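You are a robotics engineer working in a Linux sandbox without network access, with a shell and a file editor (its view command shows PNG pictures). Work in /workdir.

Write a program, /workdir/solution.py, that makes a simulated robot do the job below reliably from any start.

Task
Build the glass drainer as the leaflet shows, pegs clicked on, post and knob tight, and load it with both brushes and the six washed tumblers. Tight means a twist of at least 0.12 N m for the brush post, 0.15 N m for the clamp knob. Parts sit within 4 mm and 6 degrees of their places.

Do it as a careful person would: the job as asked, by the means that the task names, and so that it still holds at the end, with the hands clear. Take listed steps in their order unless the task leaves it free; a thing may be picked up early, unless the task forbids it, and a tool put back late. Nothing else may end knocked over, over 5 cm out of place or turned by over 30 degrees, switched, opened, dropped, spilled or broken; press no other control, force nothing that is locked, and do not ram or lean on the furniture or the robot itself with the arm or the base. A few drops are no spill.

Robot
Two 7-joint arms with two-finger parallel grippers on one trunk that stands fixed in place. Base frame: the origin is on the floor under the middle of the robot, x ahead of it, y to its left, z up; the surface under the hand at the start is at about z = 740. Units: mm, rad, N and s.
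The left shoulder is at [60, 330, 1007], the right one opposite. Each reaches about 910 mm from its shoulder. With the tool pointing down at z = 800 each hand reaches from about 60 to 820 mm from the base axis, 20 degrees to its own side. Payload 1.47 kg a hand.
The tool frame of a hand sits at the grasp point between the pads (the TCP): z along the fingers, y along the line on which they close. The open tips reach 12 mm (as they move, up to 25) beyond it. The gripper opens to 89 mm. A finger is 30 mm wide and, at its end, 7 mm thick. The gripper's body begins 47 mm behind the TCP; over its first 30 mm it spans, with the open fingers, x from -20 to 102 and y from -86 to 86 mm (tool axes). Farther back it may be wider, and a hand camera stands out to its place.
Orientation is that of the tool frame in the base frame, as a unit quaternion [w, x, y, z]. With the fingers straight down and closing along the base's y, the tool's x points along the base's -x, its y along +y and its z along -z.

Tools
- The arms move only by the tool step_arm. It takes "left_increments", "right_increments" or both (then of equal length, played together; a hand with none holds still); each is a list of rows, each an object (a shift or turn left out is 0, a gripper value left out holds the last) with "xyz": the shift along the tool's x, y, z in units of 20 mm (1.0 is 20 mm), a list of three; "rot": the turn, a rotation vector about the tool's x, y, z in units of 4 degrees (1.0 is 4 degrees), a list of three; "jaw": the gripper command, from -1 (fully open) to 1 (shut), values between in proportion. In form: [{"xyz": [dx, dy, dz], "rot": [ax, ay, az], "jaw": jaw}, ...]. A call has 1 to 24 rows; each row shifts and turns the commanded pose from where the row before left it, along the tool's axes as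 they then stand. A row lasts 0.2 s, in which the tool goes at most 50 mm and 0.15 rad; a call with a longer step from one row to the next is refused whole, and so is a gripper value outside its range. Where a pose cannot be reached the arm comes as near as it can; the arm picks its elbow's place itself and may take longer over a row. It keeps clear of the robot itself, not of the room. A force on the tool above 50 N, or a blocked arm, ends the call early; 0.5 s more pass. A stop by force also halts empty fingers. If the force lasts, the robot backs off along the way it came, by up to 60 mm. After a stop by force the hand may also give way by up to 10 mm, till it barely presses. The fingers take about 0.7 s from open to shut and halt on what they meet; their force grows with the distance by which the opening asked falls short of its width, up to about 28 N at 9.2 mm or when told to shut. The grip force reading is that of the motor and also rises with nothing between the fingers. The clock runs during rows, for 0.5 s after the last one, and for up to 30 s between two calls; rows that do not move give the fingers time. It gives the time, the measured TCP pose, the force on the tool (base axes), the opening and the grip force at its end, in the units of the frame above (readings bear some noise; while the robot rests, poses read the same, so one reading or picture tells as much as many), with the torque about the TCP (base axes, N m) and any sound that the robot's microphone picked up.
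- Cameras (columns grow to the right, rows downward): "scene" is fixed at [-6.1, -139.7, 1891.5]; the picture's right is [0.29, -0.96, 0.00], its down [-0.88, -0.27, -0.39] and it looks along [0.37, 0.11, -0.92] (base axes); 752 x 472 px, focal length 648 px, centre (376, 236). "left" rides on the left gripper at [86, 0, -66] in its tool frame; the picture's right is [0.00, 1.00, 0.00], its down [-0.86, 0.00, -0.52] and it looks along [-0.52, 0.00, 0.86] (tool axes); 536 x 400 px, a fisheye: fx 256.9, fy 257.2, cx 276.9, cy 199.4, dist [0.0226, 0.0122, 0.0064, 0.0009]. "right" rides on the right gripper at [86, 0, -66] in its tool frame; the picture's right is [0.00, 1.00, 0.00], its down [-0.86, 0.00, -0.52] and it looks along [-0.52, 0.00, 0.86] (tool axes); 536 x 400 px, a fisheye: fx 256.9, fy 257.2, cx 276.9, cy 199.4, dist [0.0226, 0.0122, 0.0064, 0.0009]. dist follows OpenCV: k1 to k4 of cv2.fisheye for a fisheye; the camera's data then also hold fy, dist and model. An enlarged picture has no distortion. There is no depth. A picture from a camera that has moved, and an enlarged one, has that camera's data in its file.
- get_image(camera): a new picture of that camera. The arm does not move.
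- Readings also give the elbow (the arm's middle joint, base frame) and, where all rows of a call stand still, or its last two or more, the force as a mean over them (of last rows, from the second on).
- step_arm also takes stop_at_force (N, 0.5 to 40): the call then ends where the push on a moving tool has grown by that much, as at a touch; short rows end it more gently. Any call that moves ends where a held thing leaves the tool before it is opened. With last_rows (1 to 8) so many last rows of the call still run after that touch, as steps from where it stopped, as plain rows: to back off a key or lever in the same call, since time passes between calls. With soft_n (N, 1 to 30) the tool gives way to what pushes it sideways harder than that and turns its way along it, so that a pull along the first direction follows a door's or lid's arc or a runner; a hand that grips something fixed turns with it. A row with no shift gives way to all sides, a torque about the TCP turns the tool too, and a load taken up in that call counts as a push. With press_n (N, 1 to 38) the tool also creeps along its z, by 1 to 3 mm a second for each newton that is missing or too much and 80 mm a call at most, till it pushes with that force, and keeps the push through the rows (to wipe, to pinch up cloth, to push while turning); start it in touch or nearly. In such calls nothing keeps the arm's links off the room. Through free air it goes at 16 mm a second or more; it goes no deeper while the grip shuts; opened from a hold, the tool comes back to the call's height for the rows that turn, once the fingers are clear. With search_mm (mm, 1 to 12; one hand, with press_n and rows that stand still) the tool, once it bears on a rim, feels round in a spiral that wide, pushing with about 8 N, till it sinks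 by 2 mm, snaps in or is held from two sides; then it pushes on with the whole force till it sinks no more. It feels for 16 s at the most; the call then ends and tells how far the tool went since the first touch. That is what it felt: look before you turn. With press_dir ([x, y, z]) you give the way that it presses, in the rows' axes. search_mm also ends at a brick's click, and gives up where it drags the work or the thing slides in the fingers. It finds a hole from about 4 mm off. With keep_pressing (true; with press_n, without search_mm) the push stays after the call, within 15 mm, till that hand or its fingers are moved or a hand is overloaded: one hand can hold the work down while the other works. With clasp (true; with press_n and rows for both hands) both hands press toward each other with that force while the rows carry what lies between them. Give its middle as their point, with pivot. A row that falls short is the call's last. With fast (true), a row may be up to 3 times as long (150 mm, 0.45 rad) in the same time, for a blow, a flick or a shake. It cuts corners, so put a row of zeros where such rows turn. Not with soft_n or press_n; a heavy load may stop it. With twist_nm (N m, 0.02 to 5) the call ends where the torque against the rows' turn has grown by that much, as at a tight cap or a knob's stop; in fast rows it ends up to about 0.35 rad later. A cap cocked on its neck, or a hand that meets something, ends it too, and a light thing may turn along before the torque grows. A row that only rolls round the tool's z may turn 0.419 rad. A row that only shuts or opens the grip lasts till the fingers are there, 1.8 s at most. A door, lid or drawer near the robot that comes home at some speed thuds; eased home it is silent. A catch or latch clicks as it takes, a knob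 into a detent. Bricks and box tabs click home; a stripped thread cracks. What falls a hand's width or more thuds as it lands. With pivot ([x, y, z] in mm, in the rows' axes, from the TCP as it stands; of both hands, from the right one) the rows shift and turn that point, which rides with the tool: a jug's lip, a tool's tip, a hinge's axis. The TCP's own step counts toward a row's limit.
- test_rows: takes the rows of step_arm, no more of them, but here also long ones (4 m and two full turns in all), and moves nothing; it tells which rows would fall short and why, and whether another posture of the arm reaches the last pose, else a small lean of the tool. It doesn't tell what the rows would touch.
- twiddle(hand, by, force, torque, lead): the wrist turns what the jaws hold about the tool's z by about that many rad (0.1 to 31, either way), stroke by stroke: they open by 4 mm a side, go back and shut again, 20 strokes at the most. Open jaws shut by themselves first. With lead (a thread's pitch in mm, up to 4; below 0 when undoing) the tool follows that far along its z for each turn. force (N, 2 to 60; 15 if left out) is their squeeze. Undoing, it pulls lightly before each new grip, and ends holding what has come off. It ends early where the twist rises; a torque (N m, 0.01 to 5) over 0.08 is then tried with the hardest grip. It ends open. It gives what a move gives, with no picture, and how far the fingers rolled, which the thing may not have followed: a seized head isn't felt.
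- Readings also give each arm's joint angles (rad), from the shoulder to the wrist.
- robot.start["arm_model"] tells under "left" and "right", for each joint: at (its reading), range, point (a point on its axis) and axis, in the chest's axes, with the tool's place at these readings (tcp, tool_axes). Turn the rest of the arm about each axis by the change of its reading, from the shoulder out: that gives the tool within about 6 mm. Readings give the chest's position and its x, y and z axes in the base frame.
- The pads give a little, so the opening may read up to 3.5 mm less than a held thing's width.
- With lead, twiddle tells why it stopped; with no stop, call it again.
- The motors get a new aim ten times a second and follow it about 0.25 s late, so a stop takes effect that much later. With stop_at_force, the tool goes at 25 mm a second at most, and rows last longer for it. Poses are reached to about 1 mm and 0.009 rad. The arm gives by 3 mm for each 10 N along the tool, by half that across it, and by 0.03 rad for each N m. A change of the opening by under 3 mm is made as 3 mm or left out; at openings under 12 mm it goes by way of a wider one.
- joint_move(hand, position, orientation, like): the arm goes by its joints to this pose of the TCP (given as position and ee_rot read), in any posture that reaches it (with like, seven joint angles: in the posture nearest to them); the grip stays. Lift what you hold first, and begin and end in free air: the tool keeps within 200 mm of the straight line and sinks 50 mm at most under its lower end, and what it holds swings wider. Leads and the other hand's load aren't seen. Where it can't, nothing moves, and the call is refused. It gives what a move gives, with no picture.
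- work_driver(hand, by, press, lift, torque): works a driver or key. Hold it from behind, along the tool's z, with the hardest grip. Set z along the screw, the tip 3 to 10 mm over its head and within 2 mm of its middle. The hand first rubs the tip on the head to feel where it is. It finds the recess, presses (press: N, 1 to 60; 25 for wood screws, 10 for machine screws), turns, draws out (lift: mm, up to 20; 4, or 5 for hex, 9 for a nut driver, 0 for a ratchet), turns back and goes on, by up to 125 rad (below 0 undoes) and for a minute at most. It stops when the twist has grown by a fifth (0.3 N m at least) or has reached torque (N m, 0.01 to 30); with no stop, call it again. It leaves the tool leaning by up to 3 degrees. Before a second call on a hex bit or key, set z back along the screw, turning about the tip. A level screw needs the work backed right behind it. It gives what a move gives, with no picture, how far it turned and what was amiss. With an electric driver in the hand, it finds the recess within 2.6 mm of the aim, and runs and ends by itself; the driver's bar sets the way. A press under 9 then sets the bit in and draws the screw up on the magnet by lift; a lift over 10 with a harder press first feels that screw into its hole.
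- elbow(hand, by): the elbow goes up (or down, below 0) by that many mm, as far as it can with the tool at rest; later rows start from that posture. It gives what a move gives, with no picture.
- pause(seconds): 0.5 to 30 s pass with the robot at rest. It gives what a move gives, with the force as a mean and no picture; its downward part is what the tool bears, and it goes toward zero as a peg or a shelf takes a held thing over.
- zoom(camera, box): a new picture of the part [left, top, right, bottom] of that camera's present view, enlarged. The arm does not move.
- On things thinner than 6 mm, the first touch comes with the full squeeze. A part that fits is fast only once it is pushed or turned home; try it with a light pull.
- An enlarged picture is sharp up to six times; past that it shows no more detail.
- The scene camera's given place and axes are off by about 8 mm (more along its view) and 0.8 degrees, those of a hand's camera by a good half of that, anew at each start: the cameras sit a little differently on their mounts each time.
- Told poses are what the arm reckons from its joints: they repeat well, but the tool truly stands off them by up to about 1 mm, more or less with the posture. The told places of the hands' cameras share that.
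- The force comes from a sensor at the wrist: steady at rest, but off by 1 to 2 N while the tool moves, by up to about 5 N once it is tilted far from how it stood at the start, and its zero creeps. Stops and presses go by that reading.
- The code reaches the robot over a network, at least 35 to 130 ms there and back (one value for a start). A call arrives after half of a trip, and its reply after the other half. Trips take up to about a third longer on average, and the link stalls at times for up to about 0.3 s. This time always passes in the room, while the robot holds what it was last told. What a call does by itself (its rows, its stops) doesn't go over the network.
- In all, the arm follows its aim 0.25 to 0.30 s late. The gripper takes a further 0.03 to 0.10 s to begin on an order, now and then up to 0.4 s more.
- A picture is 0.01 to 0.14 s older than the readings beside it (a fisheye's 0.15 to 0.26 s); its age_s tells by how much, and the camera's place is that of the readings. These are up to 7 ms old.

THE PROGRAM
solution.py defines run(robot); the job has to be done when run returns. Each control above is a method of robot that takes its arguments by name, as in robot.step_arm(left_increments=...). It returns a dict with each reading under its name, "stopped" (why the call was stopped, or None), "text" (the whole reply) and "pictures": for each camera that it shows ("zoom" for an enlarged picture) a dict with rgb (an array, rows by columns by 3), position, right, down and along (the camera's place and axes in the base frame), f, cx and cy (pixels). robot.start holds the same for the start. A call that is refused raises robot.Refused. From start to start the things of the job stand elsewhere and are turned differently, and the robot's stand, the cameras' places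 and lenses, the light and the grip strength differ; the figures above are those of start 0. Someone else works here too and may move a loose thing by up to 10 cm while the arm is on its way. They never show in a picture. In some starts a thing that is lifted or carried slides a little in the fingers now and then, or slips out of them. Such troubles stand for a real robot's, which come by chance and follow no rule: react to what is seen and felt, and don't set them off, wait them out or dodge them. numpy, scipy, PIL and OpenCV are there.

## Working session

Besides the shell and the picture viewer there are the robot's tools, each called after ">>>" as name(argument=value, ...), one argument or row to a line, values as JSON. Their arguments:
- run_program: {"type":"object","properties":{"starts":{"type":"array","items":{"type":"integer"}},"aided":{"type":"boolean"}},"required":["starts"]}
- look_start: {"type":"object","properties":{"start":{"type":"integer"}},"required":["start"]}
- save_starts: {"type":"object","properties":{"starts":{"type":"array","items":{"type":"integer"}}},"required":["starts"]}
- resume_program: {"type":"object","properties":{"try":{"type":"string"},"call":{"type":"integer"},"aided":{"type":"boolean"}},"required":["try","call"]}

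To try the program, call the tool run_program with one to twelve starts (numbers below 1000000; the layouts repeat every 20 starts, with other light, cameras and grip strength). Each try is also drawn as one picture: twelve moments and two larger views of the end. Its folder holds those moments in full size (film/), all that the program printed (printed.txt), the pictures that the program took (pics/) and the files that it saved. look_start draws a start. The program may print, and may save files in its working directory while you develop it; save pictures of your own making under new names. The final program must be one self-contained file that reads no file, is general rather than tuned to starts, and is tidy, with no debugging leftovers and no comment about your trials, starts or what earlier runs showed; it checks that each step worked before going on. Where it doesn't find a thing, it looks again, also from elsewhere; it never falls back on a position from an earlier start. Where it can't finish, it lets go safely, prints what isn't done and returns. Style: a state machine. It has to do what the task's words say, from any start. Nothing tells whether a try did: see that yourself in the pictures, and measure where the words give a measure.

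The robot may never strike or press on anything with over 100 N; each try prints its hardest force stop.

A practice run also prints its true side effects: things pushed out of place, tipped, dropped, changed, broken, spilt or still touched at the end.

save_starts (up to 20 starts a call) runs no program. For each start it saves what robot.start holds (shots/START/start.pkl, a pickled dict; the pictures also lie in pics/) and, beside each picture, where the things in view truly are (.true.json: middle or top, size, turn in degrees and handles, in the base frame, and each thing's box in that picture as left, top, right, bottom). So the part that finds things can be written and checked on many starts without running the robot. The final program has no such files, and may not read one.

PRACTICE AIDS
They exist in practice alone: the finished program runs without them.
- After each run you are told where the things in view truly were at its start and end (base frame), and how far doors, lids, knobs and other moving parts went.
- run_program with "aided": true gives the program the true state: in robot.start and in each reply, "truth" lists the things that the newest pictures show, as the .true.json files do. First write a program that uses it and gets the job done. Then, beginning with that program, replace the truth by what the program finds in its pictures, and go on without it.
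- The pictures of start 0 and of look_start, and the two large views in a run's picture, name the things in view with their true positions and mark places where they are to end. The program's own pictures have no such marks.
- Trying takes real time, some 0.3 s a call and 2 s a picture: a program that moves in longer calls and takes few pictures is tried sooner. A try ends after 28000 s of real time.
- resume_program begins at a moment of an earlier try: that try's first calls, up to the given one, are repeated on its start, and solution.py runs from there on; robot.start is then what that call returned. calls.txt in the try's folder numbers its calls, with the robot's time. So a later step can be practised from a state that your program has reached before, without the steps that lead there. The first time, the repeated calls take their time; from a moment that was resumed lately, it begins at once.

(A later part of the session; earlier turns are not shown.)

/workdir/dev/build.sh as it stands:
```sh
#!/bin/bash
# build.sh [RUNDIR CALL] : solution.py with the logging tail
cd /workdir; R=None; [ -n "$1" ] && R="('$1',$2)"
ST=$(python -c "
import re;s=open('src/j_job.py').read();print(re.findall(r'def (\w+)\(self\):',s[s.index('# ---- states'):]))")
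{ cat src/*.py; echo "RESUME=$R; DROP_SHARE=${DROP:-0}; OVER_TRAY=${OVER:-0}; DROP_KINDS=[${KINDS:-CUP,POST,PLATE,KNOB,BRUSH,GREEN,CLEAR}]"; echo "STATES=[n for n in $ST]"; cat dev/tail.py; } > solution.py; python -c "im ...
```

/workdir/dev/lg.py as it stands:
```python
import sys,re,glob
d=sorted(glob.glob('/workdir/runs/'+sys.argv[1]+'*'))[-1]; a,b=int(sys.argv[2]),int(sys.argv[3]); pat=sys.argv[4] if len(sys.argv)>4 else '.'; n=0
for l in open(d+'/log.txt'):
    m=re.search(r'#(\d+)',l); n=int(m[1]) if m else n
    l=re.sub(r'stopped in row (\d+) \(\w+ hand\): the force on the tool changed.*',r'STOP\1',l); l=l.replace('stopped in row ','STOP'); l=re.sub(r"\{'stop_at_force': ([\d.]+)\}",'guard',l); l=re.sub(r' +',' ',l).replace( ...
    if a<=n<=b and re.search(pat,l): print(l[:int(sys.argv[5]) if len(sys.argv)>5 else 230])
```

```bash
cd /workdir; cat src/j_job.py
```

```text
# --------------------------------------------------------------------------- the job

SURVEY_VIEWS = ((350, 290, 1080, 0, 3), (480, 220, 1080, 0, 35), (700, 380, 1070, 20, 32), (430, 500, 1060, 80, 20))
TRAY_VIEWS = ((80, 0), (-80, 10))
WIDE_BOX = (120, 20, 434, 334)
TORQUES = {POST: 0.25, KNOB: 0.22}
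TABLE_HEIGHT, SIDE_GIVE = 740.0, 0.2
MOST_SETBACKS, MOST_TAKES = 9, 70


class Job:
    """A state machine: each state is a method that returns the next state, or raises Setback."""

    def __init__(self, robot):
        self.link = Link(robot)
        self.hands = [Hand(self.link, name) for name in ("left", "right")]
        self.scene = Scene(TABLE_HEIGHT)
        self.planner = Planner(self.scene, self.hands)
        self.hand, self.slot, self.take, self.goal = self.hands[0], None, None, None
        self.setbacks = self.takes = self.surveys = self.inspections = 0
        self.puzzled = False

    def run(self):
        state = self.survey
        while state:
            try:
                state = state()
            except Setback as setback:
                print(f"setback in {state.__name__}: {setback}")
                self.setbacks += 1
                state = None if state == self.finish else self.recover if self.setbacks < 2 * MOST_SETBACKS else self.finish
        missing = [f"{count} x {kind.name}" for kind, count in self.scene.wanted.items()]
        missing += [f"{slot.kind.name} (not seen in its place)" for slot in self.scene.slots if slot.doubted]
        print("not done: " + ", ".join(missing) if missing else "done")

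    # ---- moves that several states use

    def travel(self, hand, goal, opening=None):
        try:
            hand.go(self.planner.path(hand, goal, max(opening or 0, hand.opening)), opening)
        except Setback:
            if not hand.load or hand.holds:
                self.planner.spoilt.append((hand, goal))
            raise

    def park(self, hand):
        """Brings the hand home; by the joints if there is no straight way or the arm is twisted."""
        if norm(hand.aim.p - hand.home.p) > 5:
            try:
                self.travel(hand, hand.home)
            except Setback:
                hand.play(line(hand.aim, hand.aim.at_height(hand.home.p[2])))
        if norm(hand.aim.p - hand.home.p) > 5 or hand.twist(hand.joints, hand.aim) > 0.4:
            hand.unwind(hand.home)

    def views(self, hand, target, distance):
        """Pictures of the target, from one side after another."""
        side = bearing(hand.aim.R[:, 0])
        for more in (0, 100, -100, 180):
            pose = self.planner.viewpoint(hand, target, distance, side + more * DEG, 10 * DEG)
            if pose:
                self.travel(hand, pose, FULL_OPENING)
                yield hand.snap()

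    def look_round(self):
        """Pictures of the whole table by both hands, from somewhat other places each time."""
        pictures, aside = [], 30 * np.sin(2.0 * self.surveys)
        self.surveys += 1
        for hand in self.hands:
            self.park(hand)
        for x, y, z, side, pitch in SURVEY_VIEWS:
            paths = {hand: line(hand.aim, Pose([x, hand.side * (y + aside), z], downward(hand.side * side * DEG, pitch * DEG)))
                     for hand in self.hands}
            play_together(self.link, paths, dict.fromkeys(self.hands, FULL_OPENING))
            pictures += [hand.snap() for hand in self.hands]
        play_together(self.link, {hand: line(hand.aim, hand.home) for hand in self.hands})
        return pictures

    def calibrate(self, pictures):
        """Finds how the cameras sit and where the tray is; returns the close pictures of it."""
        for hand in self.hands:
            hand.eye.learn_table([picture for picture in pictures if picture.eye is hand.eye][1])
        rough, close, trays = self.scene.spot_tray(pictures), [], []
        for hand in self.hands:
            own = []
            for side, pitch in TRAY_VIEWS:
                self.travel(hand, self.planner.viewpoint(hand, rough.p, 400, hand.side * side * DEG, pitch * DEG) or hand.aim)
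                own.append(hand.snap(WIDE_BOX))
            self.park(hand)
            tray, support = calibrate(own, rough)
            if support < 0.7:
                raise Setback(f"the {hand.name} camera does not make out the tray and the fingers")
            close, trays = close + own, trays + [tray]
        self.scene.adopt_tray(Pose((trays[0].p + trays[1].p) / 2, trays[0].R), close)
        return close

    def sight_of(self, slot, picture, error=4):
        """Where the picture shows the slot's part, how far that is from its place (mm) and how clearly."""
        seat = self.scene.seat(slot)
        pose, support = fit_pose(slot.kind, seat, [picture], error)
        ends = np.outer([-1, 1], 54 * X * (slot.kind is PLATE))
        return pose, np.linalg.norm(pose(ends) - seat(ends), axis=1).max(), support

    def sees_in_place(self, slot, picture):
        _, offset, support = self.sight_of(slot, picture)
        return support > 0.35 and offset < 3

    def drainer_views(self, target, distance=300):
        return (picture for picture in self.views(self.hand, target, distance) if self.scene.track_tray([picture]))

    def rise(self, height):
        """Goes straight up; the last few millimetres do not matter."""
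        hand, goal = self.hand, self.hand.aim.shifted(height * Z)
        if hand.play(line(hand.aim, goal, step=25))["stopped"] or norm(hand.aim.p - goal.p) > HOVER / 2:
            raise Setback(f"the {hand.name} hand does not come up")

    def let_go(self, opening, thing):
        hand = self.hand
        hand.grip(opening)
        hand.load = None
        self.rise(rise_over(thing, hand.aim))

    def put_away(self):
        """Lowers what is still held until it bears, and opens the fingers."""
        hand = self.hand
        if hand.holds:
            hand.feel_down(hand.carried.skin[:, 2].min() - self.scene.table + 3)
        if hand.load:
            hand.grip(hand.load_width + LET_GO)
            hand.load = None

    # ---- states

    def survey(self):
        pictures = self.look_round()
        if self.scene.tray:
            self.scene.refind_tray(pictures)
        else:
            pictures += self.calibrate(pictures)
        self.scene.take_stock(pictures)
        return self.scour if self.puzzled or not self.scene.tidy else self.choose

    def scour(self):
        """Something is missing or in the way: looks again from other places, and closely at the drainer."""
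        self.scene.take_stock(self.look_round(), list(self.drainer_views(self.scene.tray.pose.p)))
        self.puzzled = False
        return self.choose

    def choose(self):
        """Takes up the leaflet's next step, and plans how to get a part there."""
        self.slot = self.scene.next_slot
        self.takes += 1
        if self.takes > MOST_TAKES or self.setbacks >= MOST_SETBACKS:
            return self.finish
        if not self.slot:
            return self.inspect
        self.take, self.goal = self.planner.plan(self.slot)
        if self.take.hand is not self.hand or self.hand.twist(self.hand.joints, self.hand.aim) > 0.9:
            self.park(self.hand)
        self.hand = self.take.hand
        return self.approach

    def approach(self):
        """Hovers over the part and looks whether it is still there."""
        hand, take, thing = self.hand, self.take, self.take.thing
        self.travel(hand, take.pose.shifted(rise_over(thing, take.pose) * Z), take.opening)
        pose, support = fit_pose(thing.kind, thing.pose, [hand.snap()], 10)
        if support < 0.45:
            return self.relocate
        shift, thing.pose = norm(pose.p - thing.pose.p), pose
        self.scene.note_rails(thing)
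        return self.choose if shift > 3 and not self.planner.allows(take) else self.pick

    def pick(self):
        hand, take, thing = self.hand, self.take, self.take.thing
        rise = rise_over(thing, take.pose)
        hand.move(take.pose.shifted((rise - HOVER / 2) * Z))
        touched = hand.feel_down(rise - HOVER / 2, step=5) > 2.5
        if touched or abs(hand.grip(0) - take.grip.width) > take.grip.play:
            print(f"missed the {thing.kind.name}")
            self.planner.spoilt.append((hand, take.pose))
            hand.grip(take.opening)
            self.rise(rise)
            return self.relocate
        self.scene.loose.remove(thing)
        self.scene.phantoms = []
        hand.load, hand.load_width = Thing(thing.kind, hand.pose.inverse() @ thing.pose), hand.opening
        return self.carry

    def relocate(self):
        """Looks for a part that is not where it was; in its neighbourhood first, if one picture is enough to tell it."""
        scene, thing = self.scene, self.take.thing
        print(f"looking for the {thing.kind.name} again")
        scene.loose = [other for other in scene.loose if other is not thing]
        plain = thing.kind is not POST and not scene.by_tray(thing)
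        for picture in islice(self.views(self.hand, thing.middle, 300), 2 if plain else 0):
            found = scene.search([picture], {thing.kind: 1}, scene.loose + scene.fitted + scene.blocks,
                                 thing.pose.p - 160, thing.pose.p + 160, 3)
            if found and found[0].support > 0.45:
                scene.loose += found
                return self.choose
        scene.phantoms.append(thing)
        self.puzzled, self.setbacks = True, self.setbacks + 1
        return self.survey

    def carry(self):
        """Brings the load over its goal and measures there how it lies in the fingers."""
        hand, goal = self.hand, self.goal
        self.travel(hand, goal.pose(hand.load.pose).shifted(goal.approach * Z))
        before = hand.load.pose
        hand.look_at_load()
        if not hand.holds:
            raise Setback(f"the {hand.load.kind.name} has slipped out")
        if norm(swing(before.axis, hand.load.pose.axis)) > 5 * DEG or norm(hand.load.pose.p - before.p) > 6:
            print(f"the {hand.load.kind.name} has slid in the fingers")
            self.goal = self.planner.new_goal(hand, self.slot, bool(goal.slot))
            return self.carry
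        return self.insert if goal.slot else self.set_down

    def set_down(self):
        hand, kind = self.hand, self.hand.load.kind
        hand.move(self.goal.pose(hand.load.pose).shifted(10 * Z))
        if hand.feel_down(12, force=3, step=3) > 9 or not hand.holds:
            raise Setback(f"the {kind.name} did not reach the table")
        thing = self.scene.settled(kind, hand.pose @ hand.load.pose)
        self.scene.loose.append(thing)
        self.let_go(hand.load_width + SPREAD, thing)
        return self.survey if self.puzzled else self.choose

    def insert(self):
        """Lines the load up with its slot as the camera sees it now, and lowers it in; feels round about if it bears."""
        hand, slot, scene = self.hand, self.slot, self.scene
        picture, before = hand.snap().without([hand.carried]), scene.seat(slot)
        if not scene.track_tray([picture]):
            raise Setback("the tray is not where it was")
        self.goal.part = scene.seat(slot) @ before.inverse() @ self.goal.part
        seated, self.link.snaps = self.goal.pose(hand.load.pose), 0
        ring = [(1.6 + self.setbacks % 2) * heading(angle) for angle in np.array([0, 180, 60, 240, 120, 300]) * DEG]
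        for offset, height in [(0 * Z, slot.depth + 14)] + [(spot, slot.depth + 4) for spot in ring]:
            hand.move(seated.shifted(offset + height * Z), step=15)
            self.puzzled = hand.feel_down(height + 4) - 4 > slot.lip
            if self.puzzled:
                raise Setback(f"something is in the way of the {slot.kind.name}")
            hand.press_down(5, 4)
            if not hand.holds:
                break
            if hand.pose.p[2] - seated.p[2] < slot.catch:
                return self.click if slot.kind is PEG else self.tighten if slot.kind in TORQUES else self.release
            hand.move(hand.aim.shifted(4 * Z))
        raise Setback(f"the {slot.kind.name} did not go in")

    def click(self):
        """Presses ever harder; the arm bends outward under the push, so it gives way to the force from the side."""
        hand = self.hand
        for force in (10, 16, 20, 25, 30):
            if not self.link.snaps:
                hand.press_down(force, 6, SIDE_GIVE * flat(hand.reading("ft_force")))
        home = self.link.snaps or hand.look_at_load() and hand.carried.pose.p[2] < self.goal.part.p[2] + 1.5
        if not (home or self.link.snaps):
            raise Setback("the peg did not click")
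        self.slot.fast = True
        return self.release

    def tighten(self):
        """Runs the part down its thread with the tool on its axis, and then turns it tight against the measured twist."""
        hand, kind = self.hand, self.slot.kind
        seat = (hand.pose @ hand.load.pose).p
        upright = Pose(seat, downward(bearing(hand.aim.R[:, 0]))).shifted(kind.grips[0].pose.p)
        if norm(flat(upright.p - hand.aim.p)) > 1.2 or upright.p[2] > hand.aim.p[2] + 2 or lean_of(hand.aim) > 1.5 * DEG:
            hand.grip(hand.load_width + 8)
            hand.move(upright, step=10)
        rolled = 0.0
        for _ in range(3):
            stretch = hand.spin(31)
            rolled += stretch
            if stretch < 27 and rolled < 10:
                break
            twist = hand.wrench(TORQUES[kind]) if stretch < 27 else 0
            if twist >= TORQUES[kind]:
                print(f"{kind.name} tightened to {twist:.2f} N m")
                self.slot.fast = True
                return self.release
        hand.spin(-min(rolled + 4, 31))
        hand.grip(0)
        raise Setback(f"the {kind.name} does not run down its thread")

    def release(self):
        hand, slot = self.hand, self.slot
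        slot.filled, slot.doubted = True, not slot.fast
        self.let_go(hand.load_width + LET_GO, Thing(slot.kind, self.scene.seat(slot)))
        if not slot.fast:
            return self.check
        self.setbacks = 0
        return self.gauge_plate if slot.kind is KNOB else self.choose

    def check(self):
        """Looks whether the part sits in its place; one that is seen beside it is taken again."""
        slot, astray = self.slot, []
        for picture in self.drainer_views(self.scene.seat(slot).p):
            if self.sees_in_place(slot, picture):
                slot.doubted, self.setbacks = False, 0
                return self.choose
            pose, offset, support = self.sight_of(slot, picture, 12)
            astray += [pose] if support > 0.6 and offset > 3 else []
            if len(astray) > 1 and norm(astray[-1].p - astray[-2].p) < 3:
                print(f"the {slot.kind.name} sits beside its place")
                slot.filled = slot.doubted = False
                self.setbacks += 1
                self.scene.loose.append(Thing(slot.kind, pose))
                return self.choose
        raise Setback(f"the {slot.kind.name} is not seen in its place")

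    def gauge_plate(self):
        """Measures how the knob has left the plate."""
        plate, = self.scene.slots_for(PLATE)
        for picture in self.drainer_views(self.scene.seat(plate).p):
            pose, offset, support = self.sight_of(plate, picture, 10)
            if support > 0.55:
                print(f"the plate's holes are {offset:.1f} mm off their places")
                self.scene.note_plate(pose)
                break
        return self.choose

    def inspect(self):
        """A last look at what is only loaded; whatever is not seen is looked for on the table."""
        unseen = self.scene.slots_for(BRUSH, GREEN, CLEAR)
        for picture in self.drainer_views(self.scene.tray.pose.p, 380):
            unseen = [slot for slot in unseen if not self.sees_in_place(slot, picture)]
            if not unseen:
                break
        for slot in self.scene.slots_for(BRUSH, GREEN, CLEAR):
            slot.doubted = slot in unseen
        self.inspections += 1
        return self.survey if unseen and self.inspections < 2 else self.finish

    def recover(self):
        """With a load still in hand, tries again or sets it down; else has another look at everything."""
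        hand = self.hand
        hand.aim, self.scene.phantoms = hand.pose, []
        if hand.holds and self.setbacks < MOST_SETBACKS + 3:
            self.rise(HOVER)
            hand.aim = hand.pose
            self.puzzled |= self.setbacks % 3 == 0 or self.setbacks >= MOST_SETBACKS
            self.goal = self.planner.new_goal(hand, self.slot, not self.puzzled)
            return self.carry
        self.put_away()
        self.puzzled |= self.setbacks > 1
        return self.survey if self.setbacks < MOST_SETBACKS else self.finish

    def finish(self):
        self.put_away()
        for hand in self.hands:
            self.park(hand)


def run(robot):
    Job(robot).run()
```

```bash
cd /workdir; bash dev/build.sh 039_start47 52; echo "LIMIT=400" >> solution.py; cat src/b_motion.py
```

```text
# --------------------------------------------------------------------------- arms

ROW_MM, ROW_RAD, ROWS_PER_CALL = 46.0, 0.14, 24
FULL_OPENING = 89.0


class Setback(Exception):
    """A step did not work out; the state machine looks again and retries."""


class Chain:
    """Kinematics of one arm, used to foresee what it can reach."""

    def __init__(self, model, chest):
        self.zero = np.array(model["at"])
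        self.points = chest(model["point"])
        self.axes = unit(model["axis"]) @ chest.R.T
        self.tool = chest @ Pose(model["tcp"], np.array(model["tool_axes"]).T)
        self.low, self.high = np.array(model["range"]).T
        self.roll_sense = np.sign(self.axes[6] @ self.tool.axis)
        self.twists = np.zeros((7, 4, 4))
        self.twists[:, :3, :3] = cross(np.eye(3), self.axes[:, None])
        self.twists[:, :3, 3] = cross(self.points, self.axes)

    def forward(self, joints):
        """The tool's pose, and a point and the direction of each joint's axis."""
        angles = (joints - self.zero)[:, None, None]
        steps = np.eye(4) + np.sin(angles) * self.twists + (1 - np.cos(angles)) * (self.twists @ self.twists)
        frames = np.array(list(accumulate(steps, np.matmul)))
        R, t = frames[:, :3, :3], frames[:, :3, 3]
        return Pose(t[6], R[6]) @ self.tool, np.einsum("nij,nj->ni", R, self.points) + t, np.einsum("nij,nj->ni", R, self.axes)

    def solve(self, joints, goal, rounds=6):
        """Least joint motion toward the goal; returns the joints and how far short they stay (mm)."""
        for i in range(rounds + 1):
            pose, points, axes = self.forward(joints)
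            error = np.concatenate([(goal.p - pose.p) / 300, turn_vector(goal.R @ pose.R.T)])
            if i == rounds or norm(error) < 1e-3:
                break
            J = np.vstack([cross(axes, pose.p - points).T / 300, axes.T])
            step = J.T @ np.linalg.solve(J @ J.T + 2e-4 * np.eye(6), error)
            joints = joints + step * min(1.0, 0.6 / np.abs(step).max())
        return joints, 300 * norm(error)

    def slack(self, joints):
        """How far (rad) the posture is from a joint's end and from the stretched arm."""
        return min((joints - self.low).min(), (self.high - joints).min(), joints[3] - 0.45)

    def follow(self, joints, poses):
        """The joints along a path and the least slack on it (below 0: not feasible)."""
        track, least = [], np.inf
        for pose in poses:
            joints, short = self.solve(joints, pose)
            track.append(joints)
            least = min(least, self.slack(joints) if short < 2 else -1.0)
        return track, least

    def spheres(self, joints):
        """Upper arm, forearm and wrist as centres and radii."""
        shoulder, _, elbow, _, wrist, _, flange = self.forward(joints)[1]
        centres = np.vstack([np.linspace(shoulder, elbow, 4), np.linspace(elbow, wrist, 7)[1:], (wrist + flange) / 2])
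        return centres, np.r_[np.full(9, 60.0), 72, 55]


def line(start, goal, winding=0, step=ROW_MM, turn_step=ROW_RAD, ease=True):
    """Poses along a straight move; winding adds whole turns about the tool's own axis."""
    tilt = swing(start.axis, goal.axis)
    rest = (turn(tilt) @ start.R).T @ goal.R
    roll = np.arctan2(rest[1, 0], rest[0, 0]) + 2 * np.pi * winding
    length = max(norm(goal.p - start.p) / step, np.hypot(norm(tilt), roll) / turn_step)
    weights = np.ones(max(1, int(np.ceil(length))))
    if ease and length > 0.5:
        weights = np.r_[0.4, np.ones(max(1, int(np.ceil(length - 1.1)))), 0.5, 0.2]
    return [Pose(start.p + t * (goal.p - start.p), turn(t * tilt) @ start.R @ turn(t * roll * Z))
            for t in np.cumsum(weights) / weights.sum()]


def rows_along(start, poses):
    rows = []
    for pose in poses:
        step = start.inverse() @ pose
        rows.append({"xyz": (step.p / 20).tolist(), "rot": (turn_vector(step.R) / (4 * DEG)).tolist()})
        start = pose
    return rows


def jaw_for(opening):
    return float(np.clip(1 - 2 * opening / FULL_OPENING, -1, 1))


class Link:
    """The line to the robot; keeps the newest readings and counts the snaps that were heard."""

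    def __init__(self, robot):
        self.robot, self.readings, self.moved, self.snaps = robot, robot.start, True, 0

    def call(self, name, **arguments):
        try:
            reply = getattr(self.robot, name)(**arguments)
        except self.robot.Refused as refusal:
            raise Setback(f"{name} was refused: {refusal}")
        if "left_position" in reply:
            self.readings, self.moved = reply, name != "pause"
        self.snaps += "snap" in reply["text"]
        return reply

    def settle(self):
        if self.moved:
            self.call("pause", seconds=0.7)


class Arm:
    def __init__(self, link, name):
        start = link.robot.start
        self.link, self.name = link, name
        self.side = 1 if name == "left" else -1
        self.chain = Chain(start["arm_model"][name], Pose(start["chest position"], np.array(start["chest axes"]).T))
        self.shoulder = self.chain.points[0]
        self.aim = self.pose

    def reading(self, key):
        return np.array(self.link.readings[f"{self.name}_{key}"], float)

    @property
    def pose(self):
        w, x, y, z = self.reading("ee_rot")
        return Pose(self.reading("position"), Rotation.from_quat([x, y, z, w]).as_matrix())

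    @property
    def joints(self):
        return self.reading("joint angles")

    @property
    def opening(self):
        return float(self.reading("width"))

    def posture(self, pose):
        """Elbow-up joints for a pose and their slack."""
        out = flat(pose.p - 200 * pose.axis - self.shoulder)
        roll = wrap(bearing(pose.R[:, 1]) + np.pi / 2 - bearing(out))
        seed = np.array([-self.side * bearing(out), (norm(out) - 400) / 330, 0, 1.9, 0, 1.2, self.side * roll])
        joints, short = self.chain.solve(seed, pose, rounds=14)
        joints[6] = wrap(joints[6])
        return joints, self.chain.slack(joints) if short < 2 else -short

    def twist(self, joints, pose):
        """How far (rad) a joint has strayed from the elbow-up posture."""
        return np.abs(wrap(joints - self.posture(pose)[0])).max()

    def route(self, start, joints, goal, **pace):
        """The straight move to the goal, wound the way the wrist can go: poses, joints and slack."""
        poses = line(start, goal, **pace)
        track, slack = self.chain.follow(joints, poses)
        if abs(track[-1][6]) > np.pi:
            poses = line(start, goal, -int(np.sign(track[-1][6] * self.chain.roll_sense)), **pace)
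            track, slack = self.chain.follow(joints, poses)
        return poses, track, slack

    def play(self, poses, opening=None, still=0, **options):
        return play_together(self.link, {self: poses}, {self: opening}, still, **options)

    def go(self, poses, opening=None):
        """Plays a path through free air."""
        reply = self.play(poses, opening)
        if ended_early(reply):
            raise Setback(f"the {self.name} arm did not get there: {reply['stopped'] or 'out of reach'}")

    def move(self, goal, opening=None, step=ROW_MM):
        self.go(line(self.aim, goal, step=step), opening)

    def feel_down(self, drop, force=4.0, step=4.0):
        """Sinks slowly until it meets something; returns how much of the way is left."""
        goal = self.aim.shifted(-drop * Z)
        self.play(line(self.aim, goal, step=step, ease=False), stop_at_force=force)
        return self.pose.p[2] - goal.p[2]

    def press_down(self, force, rows, aside=0 * Z):
        self.play([self.aim.shifted(aside)], still=rows - 1, press_n=force, press_dir=(self.aim.R.T @ -Z).tolist())

    def grip(self, opening):
        self.link.call("step_arm", **{self.name + "_increments": [{"jaw": jaw_for(opening)}]})
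        return self.opening

    def unwind(self, pose):
        """Go by the joints to the elbow-up posture."""
        x, y, z, w = Rotation.from_matrix(pose.R).as_quat()
        self.link.call("joint_move", hand=self.name, position=pose.p.tolist(), orientation=[w, x, y, z],
                       like=self.posture(pose)[0].tolist())
        self.aim = pose if norm(self.pose.p - pose.p) < 2 else self.pose


def ended_early(reply):
    return bool(reply["stopped"]) or "out of reach" in reply["text"]


def play_together(link, paths, openings=None, still=0, **options):
    """Plays the arms' paths at once; ends at the first call that is stopped or falls short."""
    count = max(len(poses) for poses in paths.values()) + still
    paths = {arm: poses + [poses[-1] if poses else arm.aim] * (count - len(poses)) for arm, poses in paths.items()}
    for first in range(0, count, ROWS_PER_CALL):
        arguments = {}
        for arm, poses in paths.items():
            part = poses[first:first + ROWS_PER_CALL]
            rows = rows_along(arm.aim, part)
            if openings and openings.get(arm) is not None:
                rows[0]["jaw"] = jaw_for(openings[arm])
            arguments[arm.name + "_increments"] = rows
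        reply = link.call("step_arm", **arguments, **options)
        ended = ended_early(reply)
        for arm, poses in paths.items():
            arm.aim = arm.pose if ended or "press_n" in options else poses[first:first + ROWS_PER_CALL][-1]
        if ended:
            break
    return reply
```

>>> resume_program(
  try="039_start47",
  call=52,
)

```text
start 47: the program crashed; ended at 273 s after 82 calls; force stops 0; side effects: dr peg5 is still touched; picture: runs/040_start47/film.png
truly, at the start (base frame, mm): 
truly, at the end (base frame, mm): 
calls 134 sim 273 real 405
Traceback (most recent call last):
  File "solution.py", line 2178, in run
    J.run()
    ~~~~~^^
  File "solution.py", line 1751, in run
    state = state()
  File "solution.py", line 2132, in g
    try: r=f(self)
           ~^^^^^^
  File "solution.py", line 2014, in release
    self.let_go(hand.load_width + LET_GO, Thing(slot.kind, self.scene.seat(slot)))
    ~~~~~~~~~~~^^^^^^^^^^^^^^^^^^^^^^^^^^^^^^^^^^^^^^^^^^^^^^^^^^^^^^^^^^^^^^^^^^^
  File "solution.py", line 1843, in let_go
    hand.grip(opening)
    ~~~~~~~~~^^^^^^^^^
  File "solution.py", line 282, in grip
    self.link.call("step_arm", **{self.name + "_increments": [{"jaw": jaw_for(opening)}]})
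    ~~~~~~~~~~~~~~^^^^^^^^^^^^^^^^^^^^^^^^^^^^^^^^^^^^^^^^^^^^^^^^^^^^^^^^^^^^^^^^^^^^^^^^
  File "solution.py", line 2094, in call
    if time.time()-DEV['T0']>LIMIT: raise RuntimeError('dev time limit')
                                    ^^^^^^^^^^^^^^^^^^^^^^^^^^^^^^^^^^^^
RuntimeError: dev time limit
```

```bash
cd /workdir; python dev/lg.py 040 52 140 "gap|press_n|snap|setback|plan" 200 | head -70
```

```text
 plan right pitch 12 [587.4 -276.1 740.1] -> [599.9 122. 750.9] slot
 #66 t145 4 R {'press_n': 5} [597.8 119.6 804.7] w 14.1 F [-3.7 -2.6 5.2]
 gap peg 5N before 9.9 after 9.7 off [-0.1 -0.1]
 #67 t147 6 R {'press_n': 10} [597.7 119.4 801.3] w 14.1 F [-3.8 -2.8 7.3]
 gap peg 10N before 9.7 after 6.3 off [-0.2 -0.3]
 #68 t149 6 R {'press_n': 16} [598.4 120. 799.3] w 14.1 F [-4.8 -3.7 15.1]
 gap peg 16N before 6.3 after 4.3 off [0.5 0.3]
 #69 t151 6 R {'press_n': 20} [598.1 119.7 796.2] w 14.1 F [-7.3 -5.8 20.6] heard: snap
 gap peg 20N before 4.3 after 1.2 off [0.2 -0.]
 plan right pitch 78 [615.4 -425.7 761.] -> [622.1 -381.3 747.9] table
 plan right pitch 0 [622.5 -381.5 740.1] -> [598.9 39.9 750.9] slot
 #99 t207 4 R {'press_n': 5} [598.9 39.9 801.] w 14.1 F [-0.3 0. 3.9]
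 gap peg 5N before 9.5 after 8.6 off [0.2 0.3]
 #100 t208 6 R {'press_n': 10} [599.1 39.9 798.7] w 14.1 F [-2.7 -1.7 9.1]
 gap peg 10N before 8.6 after 6.3 off [0.4 0.3]
 #101 t210 6 R {'press_n': 16} [598.9 39.9 793.5] w 14.1 F [-2.1 -2.5 10.5] heard: snap
 gap peg 16N before 6.3 after 1.1 off [0.2 0.3]
 plan right pitch 78 [364.8 -276.1 761.] -> [587.1 -276.3 747.9] table
 plan right pitch 0 [586.5 -276.8 740.1] -> [597.5 -43. 750.7] slot
 #131 t267 4 R {'press_n': 5} [598.1 -42. 801.4] w 14.1 F [-2. -1.5 4.7]
 gap peg 5N before 9.9 after 8.9 off [0.5 0.2]
 #132 t269 6 R {'press_n': 10} [597.8 -41.9 798.8] w 14.1 F [-2.5 -1.7 9.1]
 gap peg 10N before 8.9 after 6.3 off [0.2 0.3]
 #133 t271 6 R {'press_n': 16} [598. -42. 797.4] w 14.1 F [-4.6 -4.3 15.8]
 gap peg 16N before 6.3 after 4.9 off [0.4 0.2]
 #134 t273 6 R {'press_n': 20} [597.9 -42.1 793.4] w 14.1 F [-6.3 -4.9 20.1] heard: snap
 gap peg 20N before 4.9 after 0.9 off [0.3 0.1]
```

```bash
cd /workdir; bash dev/build.sh; echo "LIMIT=5400" >> solution.py; nproc; free -g | head -2
```

```text
2
               total        used        free      shared  buff/cache   available
Mem:               3           0           3           0           0           3
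```

>>> run_program(
  starts=[48,49,50,51,52,53],
)

```text
start 48: the program ran to its end; ended at 1510 s after 725 calls; force stops 0; side effects: none; picture: runs/041_start48/film.png
truly, at the start (base frame, mm): 
truly, at the end (base frame, mm): drainer base middle [600.0, 50.0, 751.0], turned -90.0 degrees; washed tumbler middle [642.0, 12.0, 793.0], turned 180.0 degrees; washed tumbler middle [643.0, 93.0, 793.0], turned -149.0 degrees; washed tumbler middle [643.0, 175.0, 793.0], turned -69.0 degrees; washed tumbler middle [556.0, 10.0, 793.0], turned -76.0 degrees; washed tumbler middle [557.0, 93.0, 793.0], turned -98.0 degrees; washed tumbler middle [558.0, 174.0, 793.0], turned -56.0 degrees; brush arm middle [599.0, -74.0, 861.0], turned -92.0 degrees; drip cup middle [654.0, -75.0, 763.0], turned -24.0 degrees; glass brush middle [654.0, -76.0, 842.0], turned 69.0 degrees; drip cup middle [546.0, -74.0, 763.0], turned -21.0 degrees; glass brush middle [546.0, -72.0, 842.0], turned -50.0 degrees; draining peg middle [557.0, 11.0, 781.0], turned -97.0 degrees; brush post middle [600.0, -75.0, 814.0], turned -59.0 degrees; clamp knob middle [600.0, -75.0, 875.0], turned -119.0 degrees
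#237 the peg has slid in the fingers
#370 post tightened to 0.28 N m
#462 knob tightened to 0.26 N m
#467 the plate's holes are 2.4 mm off their places
#588 setback in carry: the left arm did not get there: stopped in row 5 (left hand): the held thing left the tool; the commanded pose is now the measured one
#614 setback in carry: the left arm did not get there: stopped in row 5 (left hand): the held thing left the tool; the commanded pose is now the measured one
#725 done
calls 725 sim 1510 real 2400

start 49: the program ran to its end; ended at 1927 s after 903 calls; force stops 0; side effects: none; picture: runs/041_start49/film.png
truly, at the start (base frame, mm): 
truly, at the end (base frame, mm): drainer base middle [536.0, 45.0, 751.0], turned -90.0 degrees; washed tumbler middle [579.0, 6.0, 793.0], turned -24.0 degrees; washed tumbler middle [578.0, 88.0, 793.0], turned -122.0 degrees; washed tumbler middle [579.0, 170.0, 793.0], turned -89.0 degrees; washed tumbler middle [494.0, 88.0, 793.0], turned -81.0 degrees; washed tumbler middle [492.0, 5.0, 793.0], turned 47.0 degrees; washed tumbler middle [493.0, 171.0, 793.0], turned -81.0 degrees; brush arm middle [535.0, -80.0, 861.0], turned -84.0 degrees; drip cup middle [482.0, -79.0, 763.0], turned -68.0 degrees; glass brush middle [481.0, -84.0, 842.0], turned -67.0 degrees; drip cup middle [590.0, -79.0, 763.0], turned 64.0 degrees; glass brush middle [587.0, -72.0, 842.0], turned 106.0 degrees; draining peg middle [493.0, 6.0, 781.0], turned -68.0 degrees; brush post middle [535.0, -80.0, 814.0], turned -54.0 degrees; clamp knob middle [535.0, -80.0, 875.0], turned -74.0 degrees
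#116 setback in carry: the right arm did not get there: stopped in row 19 (right hand): the held thing left the tool; the commanded pose is now the measured one
#169 looking for the peg again
#223 missed the peg
#225 looking for the peg again
#312 setback in carry: the right arm did not get there: stopped in row 5 (right hand): the held thing left the tool; the commanded pose is now the measured one
#366 looking for the peg again
#653 post tightened to 0.27 N m
#739 knob tightened to 0.22 N m
#744 the plate's holes are 6.7 mm off their places
#903 done
calls 903 sim 1927 real 2892

start 50: the program ran to its end; ended at 1365 s after 631 calls; force stops 0; side effects: none; picture: runs/041_start50/film.png
truly, at the start (base frame, mm): 
truly, at the end (base frame, mm): drainer base middle [558.0, 30.0, 751.0], turned -95.0 degrees; washed tumbler middle [597.0, -13.0, 793.0], turned -53.0 degrees; washed tumbler middle [605.0, 69.0, 793.0], turned -144.0 degrees; washed tumbler middle [613.0, 151.0, 793.0], turned -67.0 degrees; washed tumbler middle [513.0, -4.0, 793.0], turned -126.0 degrees; washed tumbler middle [520.0, 79.0, 793.0], turned -73.0 degrees; washed tumbler middle [527.0, 159.0, 793.0], turned -28.0 degrees; brush arm middle [547.0, -94.0, 861.0], turned 85.0 degrees; drip cup middle [494.0, -89.0, 763.0], turned -76.0 degrees; glass brush middle [495.0, -89.0, 842.0], turned 166.0 degrees; drip cup middle [601.0, -99.0, 763.0], turned 139.0 degrees; glass brush middle [602.0, -99.0, 842.0], turned -1.0 degrees; draining peg middle [512.0, -5.0, 781.0], turned -164.0 degrees; brush post middle [547.0, -94.0, 814.0], turned -64.0 degrees; clamp knob middle [547.0, -94.0, 875.0], turned -145.0 degrees; arm rest middle [449.0, 374.0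, 746.0], turned -83.0 degrees
#355 post tightened to 0.25 N m
#444 knob tightened to 0.23 N m
#449 the plate's holes are 1.1 mm off their places
#570 setback in carry: the left arm did not get there: stopped in row 5 (left hand): the held thing left the tool; the commanded pose is now the measured one
#631 done
calls 631 sim 1365 real 2197

start 51: the program ran to its end; ended at 1309 s after 625 calls; force stops 0; side effects: none; picture: runs/041_start51/film.png
truly, at the start (base frame, mm): 
truly, at the end (base frame, mm): drainer base middle [523.0, 107.0, 751.0], turned -91.0 degrees; washed tumbler middle [565.0, 67.0, 793.0], turned -37.0 degrees; washed tumbler middle [568.0, 231.0, 793.0], turned -129.0 degrees; washed tumbler middle [567.0, 150.0, 793.0], turned -137.0 degrees; washed tumbler middle [481.0, 150.0, 793.0], turned -127.0 degrees; washed tumbler middle [479.0, 68.0, 793.0], turned -106.0 degrees; washed tumbler middle [482.0, 232.0, 793.0], turned -30.0 degrees; brush arm middle [521.0, -18.0, 861.0], turned -92.0 degrees; drip cup middle [574.0, -19.0, 763.0], turned -120.0 degrees; glass brush middle [468.0, -14.0, 842.0], turned -38.0 degrees; drip cup middle [467.0, -16.0, 763.0], turned 90.0 degrees; glass brush middle [575.0, -19.0, 842.0], turned -92.0 degrees; draining peg middle [479.0, 69.0, 781.0], turned 156.0 degrees; brush post middle [520.0, -18.0, 814.0], turned -46.0 degrees; clamp knob middle [520.0, -18.0, 875.0], turned 47.0 degrees
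#235 the peg has slid in the fingers
#363 post tightened to 0.26 N m
#376 the plate has slid in the fingers
#379 the plate has slid in the fingers
#459 knob tightened to 0.23 N m
#464 the plate's holes are 1.9 mm off their places
#625 done
calls 625 sim 1309 real 2142

start 52: the program ran to its end; ended at 1381 s after 646 calls; force stops 0; side effects: none; picture: runs/041_start52/film.png
truly, at the start (base frame, mm): 
truly, at the end (base frame, mm): drainer base middle [446.0, -56.0, 751.0], turned 92.0 degrees; washed tumbler middle [402.0, -18.0, 793.0], turned -145.0 degrees; washed tumbler middle [404.0, -100.0, 793.0], turned 154.0 degrees; washed tumbler middle [406.0, -182.0, 793.0], turned -54.0 degrees; washed tumbler middle [490.0, -98.0, 793.0], turned -56.0 degrees; washed tumbler middle [487.0, -15.0, 793.0], turned -57.0 degrees; washed tumbler middle [492.0, -179.0, 793.0], turned -58.0 degrees; brush arm middle [441.0, 69.0, 861.0], turned -89.0 degrees; drip cup middle [495.0, 71.0, 763.0], turned -170.0 degrees; glass brush middle [495.0, 72.0, 842.0], turned 99.0 degrees; drip cup middle [388.0, 67.0, 763.0], turned 156.0 degrees; glass brush middle [389.0, 69.0, 842.0], turned 103.0 degrees; draining peg middle [487.0, -16.0, 781.0], turned -80.0 degrees; brush post middle [441.0, 69.0, 814.0], turned -13.0 degrees; clamp knob middle [441.0, 69.0, 875.0], turned -103.0 degrees; parts block middle [398.0, -361.0, 760.0], turned -79.0 degrees
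#90 setback in insert: the peg did not go in
#388 post tightened to 0.26 N m
#477 knob tightened to 0.27 N m
#482 the plate's holes are 1.4 mm off their places
#646 done
calls 646 sim 1381 real 2100

start 53: the program ran to its end; ended at 1358 s after 655 calls; force stops 0; side effects: none; picture: runs/041_start53/film.png
truly, at the start (base frame, mm): 
truly, at the end (base frame, mm): drainer base middle [572.0, -56.0, 751.0], turned -84.0 degrees; washed tumbler middle [619.0, -90.0, 793.0], turned -128.0 degrees; washed tumbler middle [609.0, -8.0, 793.0], turned -120.0 degrees; washed tumbler middle [599.0, 74.0, 793.0], turned -113.0 degrees; washed tumbler middle [533.0, -99.0, 793.0], turned -112.0 degrees; washed tumbler middle [526.0, -16.0, 793.0], turned -46.0 degrees; washed tumbler middle [515.0, 64.0, 793.0], turned -38.0 degrees; brush arm middle [586.0, -179.0, 861.0], turned 97.0 degrees; drip cup middle [640.0, -173.0, 763.0], turned -165.0 degrees; glass brush middle [640.0, -172.0, 842.0], turned 76.0 degrees; drip cup middle [532.0, -186.0, 763.0], turned 116.0 degrees; glass brush middle [533.0, -185.0, 842.0], turned -101.0 degrees; draining peg middle [534.0, -100.0, 781.0], turned -61.0 degrees; brush post middle [586.0, -180.0, 814.0], turned -54.0 degrees; clamp knob middle [586.0, -180.0, 875.0], turned -136.0 degrees; parts block middle [479.0, -357.0, 760.0], turned -85.0 degrees
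#161 setback in carry: the right arm did not get there: stopped in row 11 (right hand): the held thing left the tool; the commanded pose is now the measured one
#245 setback in set_down: the peg did not reach the table
#374 post tightened to 0.28 N m
#463 knob tightened to 0.22 N m
#468 the plate's holes are 0.8 mm off their places
#534 setback in carry: the left arm did not get there: stopped in row 5 (left hand): the held thing left the tool; the commanded pose is now the measured one
#655 done
calls 655 sim 1358 real 2265
```

```bash
cd /workdir; cat dev/lg.py; python dev/lg.py 041_start49 655 750 "" 190 | cut -c1-200 | head -150
```

```text
import sys,re,glob
d=sorted(glob.glob('/workdir/runs/'+sys.argv[1]+'*'))[-1]; a,b=int(sys.argv[2]),int(sys.argv[3]); pat=sys.argv[4] if len(sys.argv)>4 else '.'; n=0
for l in open(d+'/log.txt'):
    m=re.search(r'#(\d+)',l); n=int(m[1]) if m else n
    l=re.sub(r'stopped in row (\d+) \(\w+ hand\): the force on the tool changed.*',r'STOP\1',l); l=l.replace('stopped in row ','STOP'); l=re.sub(r"\{'stop_at_force': ([\d.]+)\}",'guard',l); l=re.sub(r' +',' ',l).replace('[ ','[').replace(' ]',']').rstrip()
    if a<=n<=b and re.search(pat,l): print(l[:int(sys.argv[5]) if len(sys.argv)>5 else 230])
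 #655 t1360 5 R [536.8 -79.3 924.7] w 34.3 F [-0.4 0.6 -0.9]
== choose #655 t1360 real1965 post
 #656 t1364 17 R [491.3 -669.9 1040.4] w 34.3 F [-0.1 0.7 -0.4]
 #657 t1367 joint_move R [490.1 -670.7 1039.7] w 34.3 F [-0.4 0.7 -0.1]
 plan left pitch -24 [385.7 312.6 753.2] -> [536.4 -79.8 856.1] slot
== approach #657 t1367 real1971 plate
 #658 t1372 22 L [385.4 306.8 813.9] w 60.1 F [-1.2 0.3 0.2]
 fit 181 plate pic159 e10 sup 0.93 tool-d [-0.4 -0.1 0.2] mid [-0.4 -0.1 0.2] rot [0. -0. 0.1] at [385.6 313.1 753.2]
== pick #660 t1374 real1976 plate
 #661 t1375 1 L [388.8 307.1 801.5] w 60.1 F [-1. -0.5 0.4]
 #662 t1376 5 L guard [388.2 307.1 776.9] w 60.1 F [-1.4 -0.2 0.4]
 #663 t1378 1 L [388.2 307. 777.9] w 38.0 F [-0.7 0.1 0.2]
== carry #663 t1378 real1979 plate
 #664 t1383 23 L [530.7 -79.6 925.9] w 38.0 F [-0.9 0.6 -0.6]
 fit 182 plate pic160 e3 sup 0.78 tool-d [-1.9 -0.8 -2.3] mid [-1.8 -0.8 -2.3] rot [0.5 -2.7 0.3] at [538.1 -80. 903.9]
== insert #666 t1384 real1987 plate
 fit 183 tray pic161 e3 sup 1.00 tool-d [-0.1 1.1 0.1] mid [-0.1 1.1 0.1] rot [0. 0. 0.1] at [536.5 46. 740.1]
 #668 t1386 4 L [530.2 -77.9 912.8] w 38.0 F [-1. 0.5 -0.4]
 #669 t1388 10 L guard [530.2 -78.2 883.3] w 38.0 F [-0.6 0.1 0.5] STOP10
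 #670 t1390 4 L {'press_n': 5} [530.5 -78.6 883.2] w 38.0 F [-1.7 1.6 4.5]
 gap plate 5N before 4.7 after 4.6 off [0.6 -0.3]
== release #670 t1390 real1996 plate
 #671 t1391 1 L [530.4 -78.4 883.1] w 52.1 F [-0.8 0.5 -0.1]
 #672 t1393 4 L [530. -78.6 914.] w 52.1 F [-0.8 0.4 -0.4]
== check #672 t1393 real1999 plate
 #673 t1395 7 L [514.2 -54.7 1063.1] w 88.8 F [-0.7 0. 0.4]
 fit 184 tray pic162 e3 sup 1.00 tool-d [0.8 -0.9 0.2] mid [0.8 -0.9 0.2] rot [-0. 0. 0.] at [535.6 45.1 740.1]
 fit 185 plate pic162 e4 sup 0.82 tool-d [-0.3 -0.1 -0.] mid [-0.3 -0.1 -0.] rot [0. -0.1 -0.8] at [535.7 -79.7 856.4]
== choose #675 t1396 real2002 plate
 #676 t1402 24 L [496. 548.8 1046.] w 88.8 F [-0.6 0.2 0.1]
 #677 t1404 7 L [492.4 670.7 1041.5] w 88.8 F [-0.9 0.2 0.]
 plan right pitch 0 [302.5 47.6 740.2] -> [535.4 -79.6 862.9] slot
== approach #677 t1404 real2007 knob
 #678 t1410 24 R [300.7 45.8 812.5] w 53.5 F [-0.6 0.5 -0.4]
 #679 t1411 2 R [301.2 45.9 806.] w 53.5 F [-0.6 0.3 -0.7]
 fit 186 knob pic163 e10 sup 1.00 tool-d [0. 0.7 0.] mid [0. 0.7 0.] rot [0. -0. 0.] at [303.2 47.4 740.2]
== pick #681 t1412 real2014 knob
 #682 t1413 1 R [302.8 48.2 795.4] w 53.5 F [-0.6 0.5 -0.5]
 #683 t1415 6 R guard [302.9 48.1 768.] w 53.5 F [-0.7 0. -0.7]
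 #684 t1416 1 R [303.3 47.8 768.3] w 31.7 F [-0.7 0.3 -0.4]
== carry #684 t1416 real2018 knob
 #685 t1420 20 R [537. -79.4 927.6] w 31.7 F [-0.4 0.5 -0.8]
 fit 187 knob pic164 e3 sup 0.97 tool-d [-0.1 -0.1 0.1] mid [0. -0.1 0.1] rot [0.1 -1.1 0.] at [536. -79.1 899.2]
== insert #687 t1422 real2026 knob
 fit 188 tray pic165 e3 sup 0.99 tool-d [0.8 -0.3 0.3] mid [0.8 -0.3 0.3] rot [-0. -0. -0.] at [536.4 45.4 739.9]
 #689 t1424 4 R [536. -79.4 918.2] w 31.7 F [-0.4 0.4 -0.8]
 #690 t1425 8 R guard [536.6 -79.5 900.7] w 31.7 F [0. -0.3 -0.2] STOP7
 #691 t1427 4 R {'press_n': 5} [536.5 -79.4 900.7] w 31.7 F [-1.1 -2.1 6.4]
 gap knob 5N before 9.8 after 9.8 off [0.3 0.]
== tighten #691 t1427 real2035 knob
 #692 t1492 twiddle R {'by': 31, 'lead': np.float64(1.25), 'force': 20, 'torque': 0.06} [536.5 -78.8 897.7] w 46.9 F [-0.4 0.3 -0.5] Mz 0.02 fingers rolled: 17.802 | strokes: 7
 #694 t1495 1 R [536.6 -78.8 897.8] w 31.4 F [0. 0. -0.4] Mz 0.02
 #695 t1496 3 R [536.7 -78.9 897.8] w 31.4 F [-0.1 0. -0.4] Mz 0.04
 #696 t1497 3 R [536.7 -78.9 897.8] w 31.4 F [0.3 -0.1 -0.1] Mz 0.03
 #697 t1498 3 R [536.8 -78.9 897.8] w 31.4 F [-0.2 0.1 -0.2] Mz 0.02
 #698 t1499 3 R [536.9 -78.9 897.8] w 31.4 F [-0.6 -0.1 -0.2] Mz 0.03
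 #699 t1501 3 R [536.9 -79. 897.8] w 31.4 F [-0.4 0.1 -0.3] Mz 0.02
 #700 t1502 3 R [536.9 -79. 897.7] w 31.4 F [-0.4 0.1 -0.6] Mz 0.03
 #701 t1503 3 R [537.2 -78.9 897.5] w 31.4 F [-0.4 -0.1 -0.4] Mz 0.04
 #702 t1504 3 R [537.1 -78.9 897.5] w 31.4 F [-0.2 0.3 -0.3] Mz 0.03
 #703 t1505 3 R [537.2 -79. 897.5] w 31.4 F [-0.7 0.3 -0.5] Mz 0.03
 #704 t1507 3 R [537.2 -79. 897.5] w 31.4 F [-0.2 0.1 -0.5] Mz 0.04
 #705 t1508 3 R [537.2 -79.1 897.6] w 31.4 F [0. 0.5 -0.4] Mz 0.03
 #706 t1509 3 R [537.1 -79.1 897.7] w 31.4 F [1.8 0.3 -0.6] Mz 0.03
 #707 t1510 3 R [537.2 -79.1 897.8] w 31.4 F [0.4 0.2 2.1] Mz 0.04
 #708 t1512 3 R [537.1 -79.2 897.9] w 31.4 F [1.8 -0.4 2.2] Mz 0.03
 #709 t1513 3 R [537.1 -79.1 897.9] w 31.4 F [2.3 -0.4 2.5] Mz 0.04
 #710 t1514 3 R [537.3 -79.2 898.] w 31.4 F [0.4 -0.3 2.8] Mz 0.04
 #711 t1515 3 R [537.3 -79.2 898.] w 31.4 F [0.2 -0.1 3.2] Mz 0.04
 #712 t1576 twiddle R {'by': 31, 'lead': np.float64(1.25), 'force': 20, 'torque': 0.06} [535.6 -79.5 897.5] w 45.9 F [-0.6 -0.2 -0.8] Mz 0.01 fingers rolled: 15.533 | strokes: 6
 #714 t1579 1 R [535.6 -79.4 897.6] w 31.4 F [-0.6 -0.4 -0.6] Mz 0.00
 #715 t1580 3 R [535.6 -79.4 897.6] w 31.4 F [0.1 0. -0.8] Mz 0.04
 #716 t1581 3 R [535.7 -79.3 897.7] w 31.4 F [-1. 0. 1.3] Mz 0.04
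 #717 t1582 3 R [535.6 -79.3 897.8] w 31.4 F [-0.3 0.5 1.8] Mz 0.04
 #718 t1584 3 R [535.7 -79.2 897.9] w 31.4 F [-0.7 -0.2 1.7] Mz 0.03
 #719 t1585 3 R [535.7 -79.1 898.] w 31.4 F [-0.8 0.2 1.9] Mz 0.04
 #720 t1586 3 R [535.7 -79. 898.] w 31.4 F [-0.7 0.3 2.] Mz 0.04
 #721 t1587 3 R [535.7 -79.2 897.9] w 31.4 F [-0.3 0.8 2.2] Mz 0.04
 #722 t1588 3 R [535.7 -79.1 897.9] w 31.4 F [-0.5 0.1 2.] Mz 0.05
 #723 t1590 3 R [535.6 -79. 897.9] w 31.4 F [-0.2 0.4 2.2] Mz 0.01
 #724 t1591 3 R [535.5 -78.9 897.9] w 31.4 F [0.3 1.1 2.] Mz 0.03
 #725 t1592 3 R [535.4 -78.8 897.9] w 31.4 F [1. 2.1 1.9] Mz 0.04
 #726 t1593 3 R [535.4 -78.7 897.8] w 31.4 F [0.2 1.5 2.] Mz 0.04
 #727 t1594 3 R [535.2 -78.8 897.6] w 31.4 F [-3. 0.9 2.] Mz 0.01
 #728 t1596 3 R [535.2 -79.2 897.5] w 31.4 F [-2.8 0.9 0.] Mz 0.02
 #729 t1596 3 R [535.2 -79.2 897.5] w 31.4 F [-2.7 1. 0.] Mz 0.03 right hand out of reach, approached as far as the arm can: row 1 (row 1: joint 7 at its end (1 is at the shoulder); short by
 #730 t1597 3 R [535.2 -79.2 897.5] w 31.4 F [-2.9 1.3 0.] Mz 0.04 right hand out of reach, approached as far as the arm can: row 1 (row 1: joint 7 at its end (1 is at the shoulder); short b
 #731 t1598 3 R [535.2 -79.2 897.5] w 31.4 F [-2.6 1.3 0.3] Mz 0.03 right hand out of reach, approached as far as the arm can: row 1 (row 1: joint 7 at its end (1 is at the shoulder); short 
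 #732 t1632 twiddle R {'by': 31, 'lead': np.float64(1.25), 'force': 20, 'torque': 0.06} [535.7 -79.6 895.7] w 45.9 F [-0.5 -0.2 -0.7] Mz 0.02 the twist at the fingers rolled: 2.793 | strokes
 #734 t1634 1 R [535.7 -79.5 895.8] w 30.7 F [-0.7 -0.2 -0.5] Mz 0.02
 #735 t1635 3 R [535.7 -79.5 895.7] w 30.7 F [-0.7 -0.2 -0.8] Mz 0.17
 #736 t1637 3 R [535.8 -79.5 895.7] w 30.7 F [-0.6 -0.1 -0.6] Mz 0.16
 #737 t1638 3 R [535.8 -79.5 895.7] w 30.7 F [-0.4 -0.1 -0.6] Mz 0.18
 #738 t1639 3 R [535.8 -79.5 895.7] w 30.7 F [-0.5 -0.5 -0.5] Mz 0.20
 #739 t1640 3 R [535.8 -79.5 895.7] w 30.7 F [-0.5 -0.4 -0.3] Mz 0.24
>> knob tightened to 0.22 N m
== release #739 t1640 real2472 knob
 #740 t1641 1 R [535.8 -79.6 895.7] w 45.9 F [-0.6 -0.3 -0.8]
 #741 t1643 4 R [535.1 -79.9 931.7] w 45.9 F [-0.3 0. -1.]
== gauge_plate #741 t1643 real2475 knob
 #742 t1645 8 R [530.8 -80. 1068.9] w 88.8 F [-0.8 -0.4 -0.6]
 fit 189 tray pic166 e3 sup 1.00 tool-d [0.3 0.5 -0.1] mid [0.3 0.5 -0.1] rot [0. 0. -0.1] at [536.7 44.8 740.3]
 fit 190 plate pic166 e10 sup 0.81 tool-d [-1.1 -0.4 -0.2] mid [-1.1 -0.4 -0.2] rot [1.1 0. -6.5] at [535.5 -79.5 856.6]
>> the plate's holes are 6.7 mm off their places
== choose #744 t1646 real2481 knob
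 #745 t1652 21 R [491.1 -669.7 1036.2] w 88.8 F [-0.9 -0.1 -0.7]
 #746 t1654 joint_move R [489.6 -670.3 1040.4] w 88.8 F [-0.5 0. -0.5]
 plan right pitch 0 [332.7 -34.1 740.2] -> [481.9 -85.6 779.1] slot
== approach #746 t1654 real2489 brush
 #747 t1659 18 R [332.2 -33.6 911.7] w 39.6 F [-0.9 -0.2 -0.6]
 fit 191 brush pic167 e10 sup 1.00 tool-d [0.3 1. 0.] mid [0.3 1. 0.] rot [-0. 0. -0.1] at [333.7 -34.7 740.2]
== pick #749 t1660 real2497 brush
 #750 t1661 1 R [333.7 -34.2 898.9] w 39.6 F [-0.7 0.1 -0.8]
```

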